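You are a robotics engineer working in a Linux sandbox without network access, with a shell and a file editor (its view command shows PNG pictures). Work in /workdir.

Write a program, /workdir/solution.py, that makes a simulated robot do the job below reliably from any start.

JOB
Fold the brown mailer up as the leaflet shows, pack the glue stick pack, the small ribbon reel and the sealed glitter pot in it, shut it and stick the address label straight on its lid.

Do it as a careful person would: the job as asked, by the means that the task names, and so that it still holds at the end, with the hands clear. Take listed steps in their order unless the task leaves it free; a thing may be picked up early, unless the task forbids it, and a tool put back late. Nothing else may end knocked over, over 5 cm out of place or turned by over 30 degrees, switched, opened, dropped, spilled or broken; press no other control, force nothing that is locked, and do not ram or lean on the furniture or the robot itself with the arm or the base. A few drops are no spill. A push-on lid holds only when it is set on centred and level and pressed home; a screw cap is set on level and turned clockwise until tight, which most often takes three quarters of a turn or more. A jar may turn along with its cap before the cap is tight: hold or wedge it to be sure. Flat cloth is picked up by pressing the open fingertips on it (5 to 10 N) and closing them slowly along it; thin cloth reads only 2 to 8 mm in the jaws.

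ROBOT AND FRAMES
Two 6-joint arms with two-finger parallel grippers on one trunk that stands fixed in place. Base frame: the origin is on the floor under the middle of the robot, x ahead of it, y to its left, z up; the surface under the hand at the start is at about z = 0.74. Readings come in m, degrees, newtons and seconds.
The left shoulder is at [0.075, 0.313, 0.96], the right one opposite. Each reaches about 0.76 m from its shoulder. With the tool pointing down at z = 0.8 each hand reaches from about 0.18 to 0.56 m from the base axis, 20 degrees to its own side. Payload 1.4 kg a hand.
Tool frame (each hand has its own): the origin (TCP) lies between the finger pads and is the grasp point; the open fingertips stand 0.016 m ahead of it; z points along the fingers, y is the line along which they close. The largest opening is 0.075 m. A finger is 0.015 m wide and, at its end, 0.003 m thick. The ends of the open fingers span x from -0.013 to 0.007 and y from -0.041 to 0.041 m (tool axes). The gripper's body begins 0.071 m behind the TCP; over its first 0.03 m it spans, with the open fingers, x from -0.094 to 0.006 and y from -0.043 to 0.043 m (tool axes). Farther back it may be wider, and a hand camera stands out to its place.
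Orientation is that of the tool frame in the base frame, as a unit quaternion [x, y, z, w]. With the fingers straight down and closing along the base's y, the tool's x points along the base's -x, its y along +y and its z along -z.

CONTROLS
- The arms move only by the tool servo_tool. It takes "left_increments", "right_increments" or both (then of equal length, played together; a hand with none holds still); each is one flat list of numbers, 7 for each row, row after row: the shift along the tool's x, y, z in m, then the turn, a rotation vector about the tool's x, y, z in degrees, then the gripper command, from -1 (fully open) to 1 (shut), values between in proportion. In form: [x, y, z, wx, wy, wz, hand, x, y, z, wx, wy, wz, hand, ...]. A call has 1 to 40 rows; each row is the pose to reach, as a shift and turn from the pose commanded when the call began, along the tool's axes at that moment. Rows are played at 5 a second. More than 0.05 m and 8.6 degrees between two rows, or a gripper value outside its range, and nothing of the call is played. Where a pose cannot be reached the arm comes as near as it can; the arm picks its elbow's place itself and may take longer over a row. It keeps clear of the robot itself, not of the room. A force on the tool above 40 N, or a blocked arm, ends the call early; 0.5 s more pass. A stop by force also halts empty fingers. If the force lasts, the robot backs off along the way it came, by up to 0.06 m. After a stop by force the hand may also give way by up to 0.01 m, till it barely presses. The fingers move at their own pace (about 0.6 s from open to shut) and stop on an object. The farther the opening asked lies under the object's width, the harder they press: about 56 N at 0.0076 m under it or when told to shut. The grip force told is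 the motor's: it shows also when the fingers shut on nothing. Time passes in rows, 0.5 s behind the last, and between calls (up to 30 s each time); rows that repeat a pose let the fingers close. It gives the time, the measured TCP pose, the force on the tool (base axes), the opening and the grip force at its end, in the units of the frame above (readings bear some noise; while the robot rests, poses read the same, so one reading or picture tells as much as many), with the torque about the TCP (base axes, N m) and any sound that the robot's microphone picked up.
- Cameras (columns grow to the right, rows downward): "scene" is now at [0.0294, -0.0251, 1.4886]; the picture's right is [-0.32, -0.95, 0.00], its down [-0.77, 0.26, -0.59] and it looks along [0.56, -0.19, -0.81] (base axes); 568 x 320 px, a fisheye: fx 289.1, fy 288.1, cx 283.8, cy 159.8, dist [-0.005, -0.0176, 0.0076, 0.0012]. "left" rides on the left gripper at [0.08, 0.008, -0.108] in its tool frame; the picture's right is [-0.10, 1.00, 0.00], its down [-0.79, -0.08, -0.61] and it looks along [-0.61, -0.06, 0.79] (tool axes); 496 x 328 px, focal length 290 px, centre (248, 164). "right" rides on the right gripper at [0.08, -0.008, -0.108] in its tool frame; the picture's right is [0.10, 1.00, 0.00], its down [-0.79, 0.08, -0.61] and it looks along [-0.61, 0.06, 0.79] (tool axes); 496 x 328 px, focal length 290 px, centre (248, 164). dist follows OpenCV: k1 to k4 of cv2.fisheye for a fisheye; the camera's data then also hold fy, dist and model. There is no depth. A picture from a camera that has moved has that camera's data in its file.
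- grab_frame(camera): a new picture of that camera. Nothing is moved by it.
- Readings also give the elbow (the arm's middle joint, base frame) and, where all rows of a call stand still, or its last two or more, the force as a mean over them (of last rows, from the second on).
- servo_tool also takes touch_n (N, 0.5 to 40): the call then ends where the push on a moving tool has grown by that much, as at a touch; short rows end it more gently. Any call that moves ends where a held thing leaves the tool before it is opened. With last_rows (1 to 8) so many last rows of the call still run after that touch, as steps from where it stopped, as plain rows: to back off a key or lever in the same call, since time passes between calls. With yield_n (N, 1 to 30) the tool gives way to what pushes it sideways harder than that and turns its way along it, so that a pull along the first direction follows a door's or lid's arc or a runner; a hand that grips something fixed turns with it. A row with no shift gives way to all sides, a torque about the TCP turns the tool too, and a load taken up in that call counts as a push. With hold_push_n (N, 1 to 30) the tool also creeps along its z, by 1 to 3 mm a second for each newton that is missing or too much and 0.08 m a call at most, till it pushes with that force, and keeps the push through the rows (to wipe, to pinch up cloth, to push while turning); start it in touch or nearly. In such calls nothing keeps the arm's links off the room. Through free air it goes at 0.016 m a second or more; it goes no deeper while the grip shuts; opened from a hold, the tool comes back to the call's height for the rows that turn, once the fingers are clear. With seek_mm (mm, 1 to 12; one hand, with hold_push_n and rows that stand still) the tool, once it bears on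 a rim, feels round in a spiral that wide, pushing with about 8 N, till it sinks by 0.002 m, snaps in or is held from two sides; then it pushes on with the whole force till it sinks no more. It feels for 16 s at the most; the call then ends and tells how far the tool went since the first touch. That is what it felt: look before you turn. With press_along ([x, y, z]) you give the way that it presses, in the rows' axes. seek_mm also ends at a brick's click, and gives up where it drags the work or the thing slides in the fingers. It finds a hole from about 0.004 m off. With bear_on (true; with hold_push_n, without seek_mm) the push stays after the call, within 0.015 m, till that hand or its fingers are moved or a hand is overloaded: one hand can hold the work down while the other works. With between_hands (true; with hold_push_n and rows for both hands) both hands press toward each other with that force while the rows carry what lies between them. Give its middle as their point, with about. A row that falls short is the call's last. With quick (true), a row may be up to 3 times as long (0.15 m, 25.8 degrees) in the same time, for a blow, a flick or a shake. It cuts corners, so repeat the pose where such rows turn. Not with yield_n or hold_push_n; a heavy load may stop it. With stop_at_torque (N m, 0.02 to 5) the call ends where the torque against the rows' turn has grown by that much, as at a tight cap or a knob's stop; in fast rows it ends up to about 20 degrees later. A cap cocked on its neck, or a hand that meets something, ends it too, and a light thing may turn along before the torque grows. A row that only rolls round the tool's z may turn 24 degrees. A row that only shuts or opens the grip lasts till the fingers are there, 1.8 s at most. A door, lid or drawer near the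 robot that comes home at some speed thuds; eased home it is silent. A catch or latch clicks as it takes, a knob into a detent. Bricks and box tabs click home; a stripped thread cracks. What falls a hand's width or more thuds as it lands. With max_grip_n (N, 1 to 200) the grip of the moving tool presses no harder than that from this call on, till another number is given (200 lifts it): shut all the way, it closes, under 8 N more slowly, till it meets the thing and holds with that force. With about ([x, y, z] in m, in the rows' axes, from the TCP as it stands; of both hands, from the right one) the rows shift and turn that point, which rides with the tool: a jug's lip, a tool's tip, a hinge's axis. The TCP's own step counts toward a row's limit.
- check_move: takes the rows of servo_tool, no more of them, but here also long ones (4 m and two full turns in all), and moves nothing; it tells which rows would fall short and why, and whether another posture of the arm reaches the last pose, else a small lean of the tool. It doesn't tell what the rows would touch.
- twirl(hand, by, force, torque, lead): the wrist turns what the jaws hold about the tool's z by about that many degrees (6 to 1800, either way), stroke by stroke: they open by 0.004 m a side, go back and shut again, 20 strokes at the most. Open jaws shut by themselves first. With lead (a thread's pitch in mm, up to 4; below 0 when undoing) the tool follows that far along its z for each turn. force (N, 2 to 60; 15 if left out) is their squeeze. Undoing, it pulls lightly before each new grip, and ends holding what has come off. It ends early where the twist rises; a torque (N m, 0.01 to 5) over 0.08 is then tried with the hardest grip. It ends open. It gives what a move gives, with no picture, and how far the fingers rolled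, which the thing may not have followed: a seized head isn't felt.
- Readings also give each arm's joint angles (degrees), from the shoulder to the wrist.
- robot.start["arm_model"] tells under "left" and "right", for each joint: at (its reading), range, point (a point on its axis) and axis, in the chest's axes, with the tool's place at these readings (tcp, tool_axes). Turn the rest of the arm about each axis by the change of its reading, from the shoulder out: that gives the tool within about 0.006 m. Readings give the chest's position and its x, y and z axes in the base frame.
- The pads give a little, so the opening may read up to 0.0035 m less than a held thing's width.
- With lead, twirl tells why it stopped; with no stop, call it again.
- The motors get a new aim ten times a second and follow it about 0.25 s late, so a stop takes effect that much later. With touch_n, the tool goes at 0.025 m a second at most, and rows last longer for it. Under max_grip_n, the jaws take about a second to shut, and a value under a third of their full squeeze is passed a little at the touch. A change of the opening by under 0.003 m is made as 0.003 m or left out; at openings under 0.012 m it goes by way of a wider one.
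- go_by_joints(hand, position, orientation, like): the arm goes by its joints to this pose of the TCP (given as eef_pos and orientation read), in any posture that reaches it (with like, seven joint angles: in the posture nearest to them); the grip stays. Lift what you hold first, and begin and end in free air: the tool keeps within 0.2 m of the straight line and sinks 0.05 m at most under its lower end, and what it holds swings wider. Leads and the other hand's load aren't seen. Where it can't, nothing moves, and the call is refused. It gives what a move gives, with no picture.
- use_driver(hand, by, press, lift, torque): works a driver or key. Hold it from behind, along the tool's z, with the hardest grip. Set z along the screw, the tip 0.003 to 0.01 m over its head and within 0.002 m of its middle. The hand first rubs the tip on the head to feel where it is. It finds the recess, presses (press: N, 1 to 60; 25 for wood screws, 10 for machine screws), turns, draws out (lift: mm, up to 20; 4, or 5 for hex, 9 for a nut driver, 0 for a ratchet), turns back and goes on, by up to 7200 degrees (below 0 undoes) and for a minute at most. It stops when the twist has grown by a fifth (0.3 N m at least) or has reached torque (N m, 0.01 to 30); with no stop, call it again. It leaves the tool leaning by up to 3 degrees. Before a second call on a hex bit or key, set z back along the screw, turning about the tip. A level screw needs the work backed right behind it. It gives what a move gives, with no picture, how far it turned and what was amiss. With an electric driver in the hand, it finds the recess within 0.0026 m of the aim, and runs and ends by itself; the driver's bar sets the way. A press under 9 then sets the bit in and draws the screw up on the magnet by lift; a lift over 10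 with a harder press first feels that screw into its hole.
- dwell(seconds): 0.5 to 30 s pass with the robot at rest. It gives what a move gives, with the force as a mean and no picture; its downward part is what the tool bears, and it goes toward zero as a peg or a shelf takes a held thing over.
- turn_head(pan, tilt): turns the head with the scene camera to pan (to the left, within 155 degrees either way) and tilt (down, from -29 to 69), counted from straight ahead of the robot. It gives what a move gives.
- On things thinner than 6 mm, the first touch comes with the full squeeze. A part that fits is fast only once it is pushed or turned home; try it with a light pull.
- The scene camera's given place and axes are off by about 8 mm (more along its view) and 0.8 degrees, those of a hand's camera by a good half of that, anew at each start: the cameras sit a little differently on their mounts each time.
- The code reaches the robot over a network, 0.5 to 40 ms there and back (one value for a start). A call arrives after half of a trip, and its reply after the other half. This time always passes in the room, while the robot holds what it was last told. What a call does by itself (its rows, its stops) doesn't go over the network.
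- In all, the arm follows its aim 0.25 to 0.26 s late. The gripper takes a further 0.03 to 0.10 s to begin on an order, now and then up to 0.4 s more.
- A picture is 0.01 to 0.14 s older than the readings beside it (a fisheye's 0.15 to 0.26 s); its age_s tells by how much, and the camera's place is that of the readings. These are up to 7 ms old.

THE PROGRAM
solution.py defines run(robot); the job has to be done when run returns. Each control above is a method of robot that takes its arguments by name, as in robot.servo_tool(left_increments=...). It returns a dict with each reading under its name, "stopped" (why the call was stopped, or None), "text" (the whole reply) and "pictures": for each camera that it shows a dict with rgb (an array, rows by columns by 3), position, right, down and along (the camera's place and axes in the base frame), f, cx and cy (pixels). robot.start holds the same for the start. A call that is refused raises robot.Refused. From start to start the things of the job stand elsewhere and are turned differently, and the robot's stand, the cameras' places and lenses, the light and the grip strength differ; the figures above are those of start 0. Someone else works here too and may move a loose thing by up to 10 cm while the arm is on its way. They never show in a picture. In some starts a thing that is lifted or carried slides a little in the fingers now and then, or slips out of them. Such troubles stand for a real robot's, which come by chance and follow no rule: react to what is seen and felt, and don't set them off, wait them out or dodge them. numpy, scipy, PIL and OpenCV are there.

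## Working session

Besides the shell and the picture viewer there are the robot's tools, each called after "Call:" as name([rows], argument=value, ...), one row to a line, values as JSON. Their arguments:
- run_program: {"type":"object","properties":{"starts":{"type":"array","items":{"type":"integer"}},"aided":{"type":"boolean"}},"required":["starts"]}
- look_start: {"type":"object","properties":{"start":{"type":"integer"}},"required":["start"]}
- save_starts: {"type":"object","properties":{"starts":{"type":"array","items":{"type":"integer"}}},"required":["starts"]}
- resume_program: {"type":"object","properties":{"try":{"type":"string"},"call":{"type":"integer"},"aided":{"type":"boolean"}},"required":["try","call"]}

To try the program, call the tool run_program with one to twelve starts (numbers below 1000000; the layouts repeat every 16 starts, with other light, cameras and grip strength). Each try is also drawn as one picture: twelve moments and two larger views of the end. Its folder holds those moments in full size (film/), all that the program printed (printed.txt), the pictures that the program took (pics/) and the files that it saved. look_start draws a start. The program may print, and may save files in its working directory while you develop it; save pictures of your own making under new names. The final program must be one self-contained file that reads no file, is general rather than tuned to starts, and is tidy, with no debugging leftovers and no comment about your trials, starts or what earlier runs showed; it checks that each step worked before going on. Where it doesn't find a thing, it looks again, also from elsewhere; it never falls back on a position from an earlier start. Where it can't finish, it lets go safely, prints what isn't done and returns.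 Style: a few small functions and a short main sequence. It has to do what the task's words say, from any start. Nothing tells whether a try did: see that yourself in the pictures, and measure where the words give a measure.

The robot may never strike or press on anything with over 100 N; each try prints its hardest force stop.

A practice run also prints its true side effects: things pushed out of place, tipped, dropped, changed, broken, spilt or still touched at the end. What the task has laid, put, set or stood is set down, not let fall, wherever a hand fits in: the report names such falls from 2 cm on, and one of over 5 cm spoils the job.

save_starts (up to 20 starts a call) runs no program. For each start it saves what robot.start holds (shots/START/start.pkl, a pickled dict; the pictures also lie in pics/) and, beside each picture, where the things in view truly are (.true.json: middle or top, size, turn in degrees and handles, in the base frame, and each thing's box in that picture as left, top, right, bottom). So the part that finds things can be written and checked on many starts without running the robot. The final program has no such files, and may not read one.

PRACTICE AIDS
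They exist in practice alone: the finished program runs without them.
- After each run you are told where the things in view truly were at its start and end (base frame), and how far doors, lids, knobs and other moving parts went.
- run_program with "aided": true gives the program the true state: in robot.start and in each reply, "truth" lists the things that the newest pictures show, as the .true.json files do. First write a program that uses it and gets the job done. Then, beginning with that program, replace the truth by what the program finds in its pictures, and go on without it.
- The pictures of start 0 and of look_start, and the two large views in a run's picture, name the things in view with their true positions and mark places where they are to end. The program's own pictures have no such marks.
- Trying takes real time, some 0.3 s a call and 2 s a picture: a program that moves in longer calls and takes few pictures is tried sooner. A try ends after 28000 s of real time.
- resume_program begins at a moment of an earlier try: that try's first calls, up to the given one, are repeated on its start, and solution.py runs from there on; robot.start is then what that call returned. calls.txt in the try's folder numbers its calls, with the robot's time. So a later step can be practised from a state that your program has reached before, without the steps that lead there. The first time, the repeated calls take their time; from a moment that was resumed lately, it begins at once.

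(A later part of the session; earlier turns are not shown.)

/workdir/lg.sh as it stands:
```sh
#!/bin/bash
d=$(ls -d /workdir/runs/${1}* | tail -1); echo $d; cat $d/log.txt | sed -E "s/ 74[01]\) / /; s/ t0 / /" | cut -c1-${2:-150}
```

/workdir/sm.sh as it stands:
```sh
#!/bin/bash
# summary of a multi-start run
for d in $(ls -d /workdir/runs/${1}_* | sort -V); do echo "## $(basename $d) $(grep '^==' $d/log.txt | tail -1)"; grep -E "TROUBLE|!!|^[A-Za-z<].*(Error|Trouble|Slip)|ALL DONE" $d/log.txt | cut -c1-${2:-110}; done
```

```bash
cd /workdir; ./sm.sh 093 120; for s in 0 6; do echo "#### $s"; ./lg.sh 093_start$s 135 | sed -n '/rolling the right/,$p' | head -48; done
```

```text
## 093_start0 == s7: call 156, t=0 s, real 827 s
   !! a move ended early: stopped in row 1 (right hand): the held thing left the tool; the commanded pose is now the mea
   TROUBLE a move ended early: stopped in row 1 (right hand): the held thing left the tool; the commanded pose is now th
<run_path>.Trouble: the mailer is not to be seen
## 093_start1 == s6: call 152, t=0 s, real 775 s
   !! a pose is out of reach {'left': [6, -2]}
   TROUBLE a pose is out of reach
   !! a move ended early: stopped in row 19 (left hand): the arm was blocked (hand on something outside); the commanded 
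   TROUBLE a move ended early: stopped in row 19 (left hand): the arm was blocked (hand on something outside); the comma
   !! a pose is out of reach {'left': [51, 57, 64, 57, 39, -3]}
   TROUBLE a pose is out of reach
   !! a pose is out of reach {'left': [51, 57, 64, 57, 39, -3]}
<run_path>.Trouble: a pose is out of reach
## 093_start2 == s1: call 72, t=0 s, real 310 s
   TROUBLE the back did not stay bent
   !! a pose is out of reach {'right': [0, 20, 29]}
   TROUBLE a pose is out of reach
   !! a pose is out of reach {'right': [0, 20, 29]}
<run_path>.Trouble: a pose is out of reach
## 093_start3 == s0: call 27, t=0 s, real 91 s
   !! a pose is out of reach {'right': [6, -9]}
   TROUBLE a pose is out of reach
   !! a move ended early: stopped in row 23 (right hand): the force on the tool passed its limit at 40 N (the readings a
<run_path>.Trouble: a move ended early: stopped in row 23 (right hand): the force on the tool passed its limit at 40 N (
## 093_start4 == s6: call 164, t=0 s, real 897 s
   !! a pose is out of reach {'right': [6, -8]}
   TROUBLE a pose is out of reach
   !! a move ended early: out of reach {'right': [26, 24]}
   TROUBLE a move ended early: out of reach
   !! a move ended early: out of reach {'right': [26, 19]}
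<run_path>.Trouble: a move ended early: out of reach
## 093_start5 == s0: call 27, t=0 s, real 87 s
   !! a pose is out of reach {'right': [6, -8]}
   TROUBLE a pose is out of reach
<run_path>.Trouble: the mailer is not to be seen
## 093_start6 == s7: call 146, t=0 s, real 781 s
   !! a move ended early: stopped in row 1 (left hand): the force on the tool passed its limit at 40 N (the readings are
   TROUBLE a move ended early: stopped in row 1 (left hand): the force on the tool passed its limit at 40 N (the reading
<run_path>.Trouble: the mailer is not to be seen
## 093_start7 == s14: call 335, t=0 s, real 1595 s
   !! a pose is out of reach {'right': [14, -2]}
   TROUBLE a pose is out of reach
   TROUBLE the ribbon reel is no longer there
<run_path>.Trouble: the ribbon reel is no longer there
## 093_start8 == s6: call 140, t=0 s, real 737 s
   !! a move ended early: out of reach {'right': [28, 25]}
   TROUBLE a move ended early: out of reach
   !! a move ended early: out of reach {'right': [27, 20]}
<run_path>.Trouble: a move ended early: out of reach
## 093_start9 == s3: call 103, t=0 s, real 474 s
   TROUBLE the back did not stay bent
   !! a move ended early: stopped in row 32 (left hand): the arm was blocked (arm near the robot's body); the commanded 
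   TROUBLE a move ended early: stopped in row 32 (left hand): the arm was blocked (arm near the robot's body); the comma
   !! a move ended early: stopped in row 26 (left hand): the arm was blocked (arm near the robot's body); the commanded 
<run_path>.Trouble: a move ended early: stopped in row 26 (left hand): the arm was blocked (arm near the robot's body); 
## 093_start10 == s7: call 142, t=0 s, real 769 s
   !! a move ended early: stopped in row 2 (right hand): the held thing left the tool; the commanded pose is now the mea
   !! a move ended early: stopped in row 14 (left hand): the arm was blocked; the commanded pose is now the measured one
   TROUBLE a move ended early: stopped in row 14 (left hand): the arm was blocked; the commanded pose is now the measure
<run_path>.Trouble: the mailer is not to be seen
## 093_start11 == s0: call 27, t=0 s, real 89 s
   !! a pose is out of reach {'right': [16, -2]}
   TROUBLE a pose is out of reach
   !! a pose is out of reach {'right': [6, -8]}
<run_path>.Trouble: a pose is out of reach
#### 0
-- 7 rolling the right wall
157 arrive: l(-15 7 19) e(2 -1 0) F(-1 -1 1) w0 | (390 -36 -91 
158 press: l(-22 2 1) e(-6 -6 -6) F(-3 -3 24) w0 | (390 -36 -91 
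159 arrive: r(175 -24 96) e(-1 -4 -6) F(0 -3 0) w60 | (390 -36 -91 
160   look right ok n126 0.55 dtip(-1 1 -1) (394 -34 -91) front=81~0 back=82~0 LfrontE=83~1 LbackE=95~1 RfrontE=87~1 RbackE=90~1 Router
161 arrive: r(177 -16 25) e(1 4 1) F(-0 1 1) w60 | (390 -36 -91 
162 raise_side: r(122 -21 89) e(-1 -1 3) F(0 2 -1) w30 | (390 -36 -91 Rinner=4 Router=58 Rtop=4
163 crease_top: r(129 -26 40) e(-0 -2 1) F(1 0 1) w30 | (390 -36 -91 Rinner=1 Router=35 Rtop=1
164 grip r(129 -27 39) F(1 -0 1) w2.0/56N | (390 -36 -91 Rinner=0 Router=43
165 crease_top: r(133 -26 35) e(-2 -2 2) F(-0 2 1) w2/56N | (390 -36 -91 Rinner=2 Router=39 Rtop=12
166 crease_top: r(137 -28 29) e(-1 -4 3) F(1 2 3) w2/56N | (390 -36 -92 Rinner=4 Router=30 Rtop=34
167 crease_top: r(140 -28 19) e(1 -4 2) F(0 2 3) w2/56N | (390 -36 -92 Router=19 Rtop=69
168 crease_top: r(129 -27 40) e(-0 -3 1) F(-3 3 -2) w2/56N | (390 -36 -92 Rinner=-1 Router=44 Rtop=39
169 grip r(130 -27 40) F(-1 1 -0) w25.2/0N | (390 -36 -92 Router=38 Rtop=35
170 arrive: r(140 -24 107) e(1 -0 2) F(-1 -1 -1) w25 | (390 -36 -92 Rinner=1 Rtop=33
171 arrive: r(169 20 160) e(-1 0 0) F(-1 -1 0) w0 | (390 -36 -92 
172 arrive: r(113 94 103) e(-1 -0 -1) F(1 1 1) w0 | (390 -36 -92 
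173 nudge: r(109 39 110) e(3 -4 -4) F(1 6 -0) w0 | (390 -36 -92 back=93 lid=4 Rwing=6
174 arrive: r(154 94 150) e(2 -0 -0) F(-0 -1 -1) w0 | (390 -37 -92 back=89 lid=2 Rwing=1
175 arrive: r(171 18 158) e(1 -2 -2) F(1 3 -0) w0 | (390 -37 -92 
176 arrive: r(68 -87 41) e(0 -0 1) F(1 -0 1) w0 | (390 -37 -92 Router=33
177 nudge: r(65 -53 47) e(1 -1 1) F(0 -5 0) w0 | (390 -37 -92 front=93 RfrontE=87
178 arrive: r(98 -100 91) e(1 -1 0) F(-2 1 -1) w0 | (390 -37 -92 front=87 RfrontE=86
179 arrive: r(166 -10 73) e(-3 1 3) F(1 -3 3) w10 | (390 -37 -92 Rinner=4 Router=19 Rtop=48
180 roll_side: r(111 -11 48) e(3 -0 -2) F(3 -0 5) w60/1N | (390 -37 -92 Rinner=10 Router=32 Rtop=104
181 insist: r(113 -11 39) e(26 -0 -14) F(13 -5 8) w56/33N | (391 -36 -92 Rinner=12 Router=22 Rtop=114
182 insist: r(111 -12 30) e(38 -1 -23) F(16 -3 5) w56/54N | (392 -33 -93 RfrontE=89 Rinner=25 Router=13 Rtop=116
183 insist: r(113 -12 18) e(43 -1 -23) F(9 1 1) w51/27N | (393 -33 -93 RfrontE=87 Rinner=98 Router=8 Rtop=65
184 insist: r(111 -12 15) e(41 -1 -11) F(7 4 3) w50/54N | (393 -33 -93 RfrontE=113 Rinner=101 Router=12 Rtop=74
185 insist: r(110 -12 11) e(40 -1 -3) F(9 -1 5) w50/54N | (393 -33 -93 front=83 RfrontE=141 Router=13 Rtop=83
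186 insist: r(111 -11 11) e(36 -0 -3) F(4 -0 1) w50/53N | (393 -33 -93 front=81 RfrontE=138
187 insist: r(112 -11 11) e(26 -0 -4) F(3 2 2) w50/53N | (393 -33 -93 front=79 RfrontE=132 Router=12 Rtop=82
188 insist: r(118 -11 9) e(29 0 -4) F(-1 1 10) w50/53N | (393 -33 -93 RfrontE=130 Rinner=103 Router=10
189 insist: r(117 -11 9) e(28 -0 -4) F(-2 -1 10) w50/53N | (393 -33 -93 
190 insist: r(111 -11 10) e(26 -0 -1) F(6 0 2) w50/53N | (393 -33 -93 front=78 Router=11 Rtop=81
191 insist: r(110 -11 13) e(35 -0 -1) F(6 2 1) w50/53N | (393 -33 -93 RfrontE=131 Rinner=102 Router=14
192 insist: r(111 -11 12) e(25 -0 -3) F(2 -0 1) w50/53N | (393 -33 -93 front=77 RfrontE=128 Router=13 Rtop=80
193 insist: r(119 -12 8) e(30 -1 -5) F(-2 -3 14) w50/53N | (393 -33 -93 Rinner=105 Router=10
194 insist: r(119 -11 8) e(30 -0 -5) F(-2 -1 15) w50/52N | (393 -33 -93 
195 insist: r(112 -11 9) e(27 -0 -2) F(7 -2 4) w50/53N | (393 -33 -93 Rinner=104
196 insist: r(111 -12 12) e(35 -1 -2) F(7 -2 2) w50/53N | (393 -33 -93 RfrontE=131 Rinner=102 Router=14
197 insist: r(112 -11 11) e(26 -0 -4) F(3 0 1) w50/53N | (393 -33 -93 front=75 RfrontE=128 Router=12
198 insist: r(117 -11 8) e(28 -0 -5) F(-0 1 15) w50/53N | (393 -33 -93 Rinner=104 Router=10
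199 insist: r(117 -11 8) e(28 -0 -5) F(1 0 15) w50/53N | (393 -33 -93 
200 insist: r(111 -11 11) e(26 -0 -0) F(6 0 1) w50/53N | (393 -33 -93 Rinner=103 Router=11
201 grip r(112 -11 10) F(6 0 2) w50.3/53N | (393 -33 -93 
202 arrive: r(84 -26 72) e(-1 21 -5) F(-3 10 -13) w50/50N | (385 -36 751) -98 t6 back=73 front=72 Louter=6 RbackE=130 Rinner=102 Router
203 arrive: r(95 -2 73) e(-14 -1 1) F(-2 2 -8) w50/53N | (396 -45 752) -90 t7 RbackE=128 RfrontE=126
#### 6
-- 7 rolling the right wall
147 arrive: l(-15 11 22) e(2 3 3) F(1 0 1) w0 | (410 26 -92 
148 press: l(-21 1 0) e(-5 -7 -6) F(-0 -1 21) w0 | (410 26 -92 
149 arrive: r(181 -17 99) e(5 3 -3) F(2 -2 -0) w60 | (410 26 -92 
150   look right ok n128 0.64 dtip(-3 -1 -1) (405 24 -91) front=82~1 back=80~0 LfrontE=85~1 LbackE=91~1 RfrontE=83~1 RbackE=85~1 Router
151 arrive: r(174 -21 25) e(-2 -1 1) F(-0 -1 1) w60 | (410 26 -92 
152 raise_side: r(123 -22 87) e(-0 -2 1) F(-1 2 -1) w30 | (410 26 -92 front=86 Rinner=4 Router=56 Rtop=4
153 crease_top: r(129 -28 39) e(-1 -4 -0) F(1 -0 0) w30 | (410 26 -92 Rinner=2 Router=34 Rtop=2
154 grip r(129 -28 39) F(0 0 -0) w2.1/54N | (410 26 -92 Rinner=0 Router=43
155 crease_top: r(134 -29 34) e(-1 -5 1) F(-2 1 1) w2/55N | (410 26 -92 Rinner=4 Router=36 Rtop=13
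156 crease_top: r(138 -29 24) e(-0 -5 -1) F(-0 4 1) w2/54N | (410 26 -92 Router=23 Rtop=41
157 crease_top: r(139 -30 17) e(-1 -6 -1) F(2 -1 2) w2/54N | (410 26 -92 Router=14 Rtop=73
158 crease_top: r(129 -28 39) e(-0 -4 0) F(-2 4 -2) w2/54N | (410 26 -92 Rinner=2 Router=39 Rtop=40
159 grip r(129 -29 38) F(-1 1 0) w25.2/0N | (410 26 -92 Router=34 Rtop=37
160 arrive: r(139 -26 106) e(-0 -2 1) F(-1 1 -1) w25 | (410 26 -92 Rtop=35
161 arrive: r(168 20 160) e(-2 0 -0) F(0 1 0) w0 | (410 26 -92 
162 arrive: r(116 99 102) e(1 -1 0) F(0 1 0) w0 | (410 26 -92 
163 nudge: r(111 41 110) e(4 -1 -5) F(1 4 0) w0 | (410 26 -92 back=91 lid=4 Rwing=7
164 arrive: r(154 101 145) e(1 2 -3) F(0 0 -1) w0 | (410 26 -92 back=88 lid=1 Rwing=1
165 arrive: r(169 19 161) e(-1 -1 1) F(0 -3 -1) w0 | (410 26 -92 
166 arrive: r(66 -86 43) e(-1 -0 2) F(2 -1 0) w0 | (410 26 -92 Router=29
167 nudge: r(67 -56 45) e(3 -4 -2) F(0 -5 -1) w0 | (410 26 -92 front=91 RfrontE=85 Router=27
168 arrive: r(97 -97 91) e(0 1 -1) F(-1 1 -1) w0 | (410 26 -92 front=88 RfrontE=84
169 arrive: r(170 -12 71) e(0 -1 1) F(0 0 3) w10 | (410 26 -92 Router=21 Rtop=43
170 roll_side: r(106 -11 48) e(-2 -0 -2) F(0 1 1) w60 | (410 26 -92 Rinner=10 Router=42 Rtop=100
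171 insist: r(87 -13 49) e(-1 -2 -4) F(2 -1 2) w52 | (410 26 -92 front=86 RbackE=86 RfrontE=85 Rinner=8 Router=60 Rtop=94
172 insist: r(72 -13 49) e(-0 -2 -4) F(1 0 2) w48 | (410 26 -92 back=87 RbackE=89 RfrontE=89 Rinner=5 Router=86 Rtop=80
173 insist: r(71 -15 35) e(1 -4 -6) F(1 -1 2) w48 | (410 26 -92 Rinner=11 Router=87 Rtop=98
174 insist: r(70 -14 21) e(0 -3 -5) F(1 -0 2) w44 | (410 26 -92 Rinner=38 Router=88
175 insist: r(68 -13 12) e(-2 -2 -2) F(1 -1 2) w44 | (410 26 -92 Rinner=43
176 insist: r(77 -12 10) e(1 -1 -4) F(-1 1 0) w31 | (410 26 -92 Rinner=60
   >> stopped in row 1 (left hand): the force on the tool passed its limit at 40 N (the readings are from after the stop); the commande
   !! a move ended early: stopped in row 1 (left hand): the force on the tool passed its limit at 40 N (the readings are from after the
177 insist: r(82 -13 12) e(-4 -2 -3) F(0 -0 -1) w8/54N | (411 27 742) -92 Rinner=112 Router=90 Rtop=68
   TROUBLE a move ended early: stopped in row 1 (left hand): the force on the tool passed its limit at 40 N (the readings are from afte
178 arrive: l(-67 -19 64) e(-6 -3 -6) F(1 2 -1) w0 | (411 28 742) -92 
179 arrive: r(86 -54 80) e(4 -3 -3) F(1 -0 1) w20 | (361 17 788) -89 t20 Louter=2 Rinner=94 Router=89 Rtop=73
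180 arrive: l(-225 -141 249) e(3 -2 -1) F(0 0 -0) w0 r(230 -129 247) e(-2 1 -3) F(0 0 -0) w8/45N | (213 -147 967) -35 t8 back=86 front=
183   look scene FAIL n314 0.00  (405 24 -91) front=89~2 back=89~2 LfrontE=85~1 LbackE=91~1 RfrontE=83~1 RbackE=85~1 Router=-36~3 Rtop=
183   look left FAIL n247 0.00 dtip(0 0 0) (405 24 -91) front=89~2 back=89~2 LfrontE=85~1 LbackE=91~1 RfrontE=83~1 RbackE=85~1 Router=-
183   look right FAIL n288 0.02 dtip(0 0 0) (405 24 -91) front=89~2 back=89~2 LfrontE=85~1 LbackE=91~1 RfrontE=83~1 RbackE=85~1 Router=
184   look scene FAIL n314 0.00  (405 24 -91) front=89~2 back=89~2 LfrontE=85~1 LbackE=91~1 RfrontE=83~1 RbackE=85~1 Router=-36~3 Rtop=
185 arrive: l(-494 -192 209) e(-2 1 -1) F(2 -1 -2) w0 r(547 -175 210) e(-0 0 -0) F(-1 -1 0) w8/45N | (311 -520 925) 171 t49 flap=0
186   look scene FAIL n300 0.04  (264 368 -126) front=89~2 back=89~2 LfrontE=85~1 LbackE=91~1 RfrontE=83~1 RbackE=85~1 Router=-36~3 Rto
189   look scene FAIL n313 0.04  (260 352 -126) front=89~2 back=89~2 LfrontE=85~1 LbackE=91~1 RfrontE=83~1 RbackE=85~1 Router=-36~3 Rto
192   look scene FAIL n316 0.08  (260 348 -126) front=89~2 back=89~2 LfrontE=85~1 LbackE=91~1 RfrontE=83~1 RbackE=85~1 Router=-36~3 Rto
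n test
    def test(robot): go(robot)
```

```bash
cd /workdir; cat runs/*/log.txt 2>/dev/null | grep -oE ">> .{0,95}" | sed -E 's/[0-9]+/N/g; s/(left|right) hand/X hand/' | sort | uniq -c | sort -rn | head -20; ./lg.sh 093_start7 140 | sed -n '/packing the glue/,$p' | grep -v "look " | head -40; grep -l "spot left ribbon" runs/*/log.txt
```

```text
     28 >> stops so far: N
     12 >> X hand out of reach, approached as far as the arm can: row N (row N: the arm would meet the 
     11 >> stopped in row N (X hand): the held thing left the tool; the commanded pose is now the meas
      7 >> X hand out of reach, approached as far as the arm can: row N (row N: the arm would meet the
      7 >> X hand out of reach, approached as far as the arm can: row N (row N: the arm can't take that
      6 >> X hand out of reach, approached as far as the arm can: row N (row N: joint N at its end (N i
      5 >> the right forearm leant on something, up to N N
      5 >> heard: click
      4 >> stopped in row N (X hand): the held thing left the tool; the commanded pose is now the measu
      4 >> stopped in row N (X hand): the force on the tool passed its limit at N N (the readings are 
      3 >> X hand out of reach, approached as far as the arm can: row N (row N: the arm would meet th
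      3 >> X hand out of reach, approached as far as the arm can: row N (row N: the arm would meet t
      2 >> stops so far: N | stopped in row N (X hand): the arm was blocked (hand on something outsid
      2 >> stopped in row N (X hand): the force on the tool passed its limit at N N (the readings ar
      2 >> stopped in row N (X hand): the arm was blocked; the commanded pose is now the measured one
      1 >> stops so far: N | stopped in row N (X hand): the arm was blocked; the commanded pose is no
      1 >> stopped in row N (X hand): the force on the tool passed its limit at N N (the readings are
      1 >> stopped in row N (X hand): the arm was blocked (hand on something outside); the commanded po
      1 >> stopped in row N (X hand): the arm was blocked (hand on something outside); the commanded p
      1 >> stopped in row N (X hand): the arm was blocked (hand on something outside); the commanded 
-- 13 packing the glue stick pack
318 arrive: l(-550 -202 209) e(2 2 -1) F(-2 0 1) w0 | (401 -42 742) -92 
319   spot scene glue stick pack: (463 347 759) y-130.4 f0.79 | (464 343 761) y144 t0
320 arrive: l(-411 15 99) e(1 -3 -1) F(-1 1 0) w75 | (401 -42 742) -92 
321   spot left glue stick pack: (466 343 758) y-126.7 f0.95 | (464 343 761) y144 t0
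322 arrive: l(-407 21 99) e(-0 2 -1) F(1 -2 -1) w75 | (401 -42 742) -92 
323   spot left glue stick pack: (466 344 758) y-126.5 f0.95 | (464 343 761) y144 t0
324 pick: l(-389 46 17) e(-1 -1 1) F(-0 -0 1) w58 | (401 -42 742) -92 
325 grip l(-389 48 18) F(-1 0 1) w27.6/20N | (401 -42 742) -92 
326 arrive: l(-389 47 93) e(-1 -1 2) F(0 -4 -1) w28/19N | (401 -42 742) -92 
327 arrive: l(-1 -3 73) e(-1 -1 1) F(-2 -2 -0) w28/20N | (401 -42 742) -92 
328 lay_in: l(0 16 13) e(0 -0 -1) F(-0 -1 2) w28/20N | (401 -42 742) -92 
329 lay_in: l(0 27 11) e(0 -2 7) F(-1 -2 6) w28/20N | (401 -42 -92 
330 grip l(1 29 11) F(-1 -3 3) w35.6/1N | (402 -42 -92 
331 arrive: l(1 -79 90) e(1 1 -0) F(3 3 -1) w36 | (402 -42 -92 
332 arrive: l(-225 -141 248) e(-1 -2 -2) F(0 0 0) w0 r(233 -116 250) e(-3 3 -0) F(0 0 0) w0 | (402 -42 -92 
335 SURVEY  cpu0.3
== s14: call 335, t=0 s, real 1595 s
   items pack(1 29 12) y179 reel(-242 -39 12) y43 t0 pot(-414 -61 25) y-148 t0 label(370 21 75) y18 t0
-- 14 packing the ribbon reel
336 arrive: l(-554 -202 210) e(-2 3 -0) F(-1 1 -0) w0 | (402 -42 -92 
337   spot scene ribbon reel: (371 203 760) y-180.0 f0.77 | (371 201 752) y-49 t0
338 arrive: l(-250 -68 103) e(-1 -2 1) F(1 1 1) w75 | (402 -42 -92 
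339   spot left ribbon reel: None | (371 201 752) y-49 t0
   TROUBLE the ribbon reel is no longer there
340 arrive: l(-256 -96 179) e(1 1 1) F(-1 -0 -0) w75 | (402 -42 -92 
341 arrive: l(-222 -140 250) e(2 1 -0) F(0 -0 -0) w0 r(236 -121 248) e(1 -0 -2) F(-0 -0 1) w0 | (402 -42 -92 
344 SURVEY  cpu0.3
345 arrive: l(-554 -210 210) e(-1 -4 -0) F(0 -1 1) w0 | (402 -42 -92 
346   spot scene ribbon reel: (371 200 760) y-180.0 f0.75 | (371 201 752) y-49 t0
347 arrive: l(-246 -67 105) e(-0 -1 2) F(1 -2 0) w75 | (402 -42 -92 
348   spot left ribbon reel: (297 113 762) y-22.2 f0.62 | (371 201 752) y-49 t0
349 arrive: l(-170 -121 103) e(1 4 1) F(0 1 0) w75 | (402 -42 -92 
350   spot left ribbon reel: None | (371 201 752) y-49 t0
865, in go
    log('--', k, step.name); carry_out(rig, step); mark(rig, f's{k + 1}')
                             ~~~~~~~~~^^^^^^^^^^^
  File "solution.py", line 1752, in carry_out
    raise trouble
  File "solution.py", line 1744, in carry_out
runs/088_start9/log.txt
runs/089_start9/log.txt
runs/090_start9/log.txt
runs/091_start9/log.txt
runs/093_start7/log.txt
```

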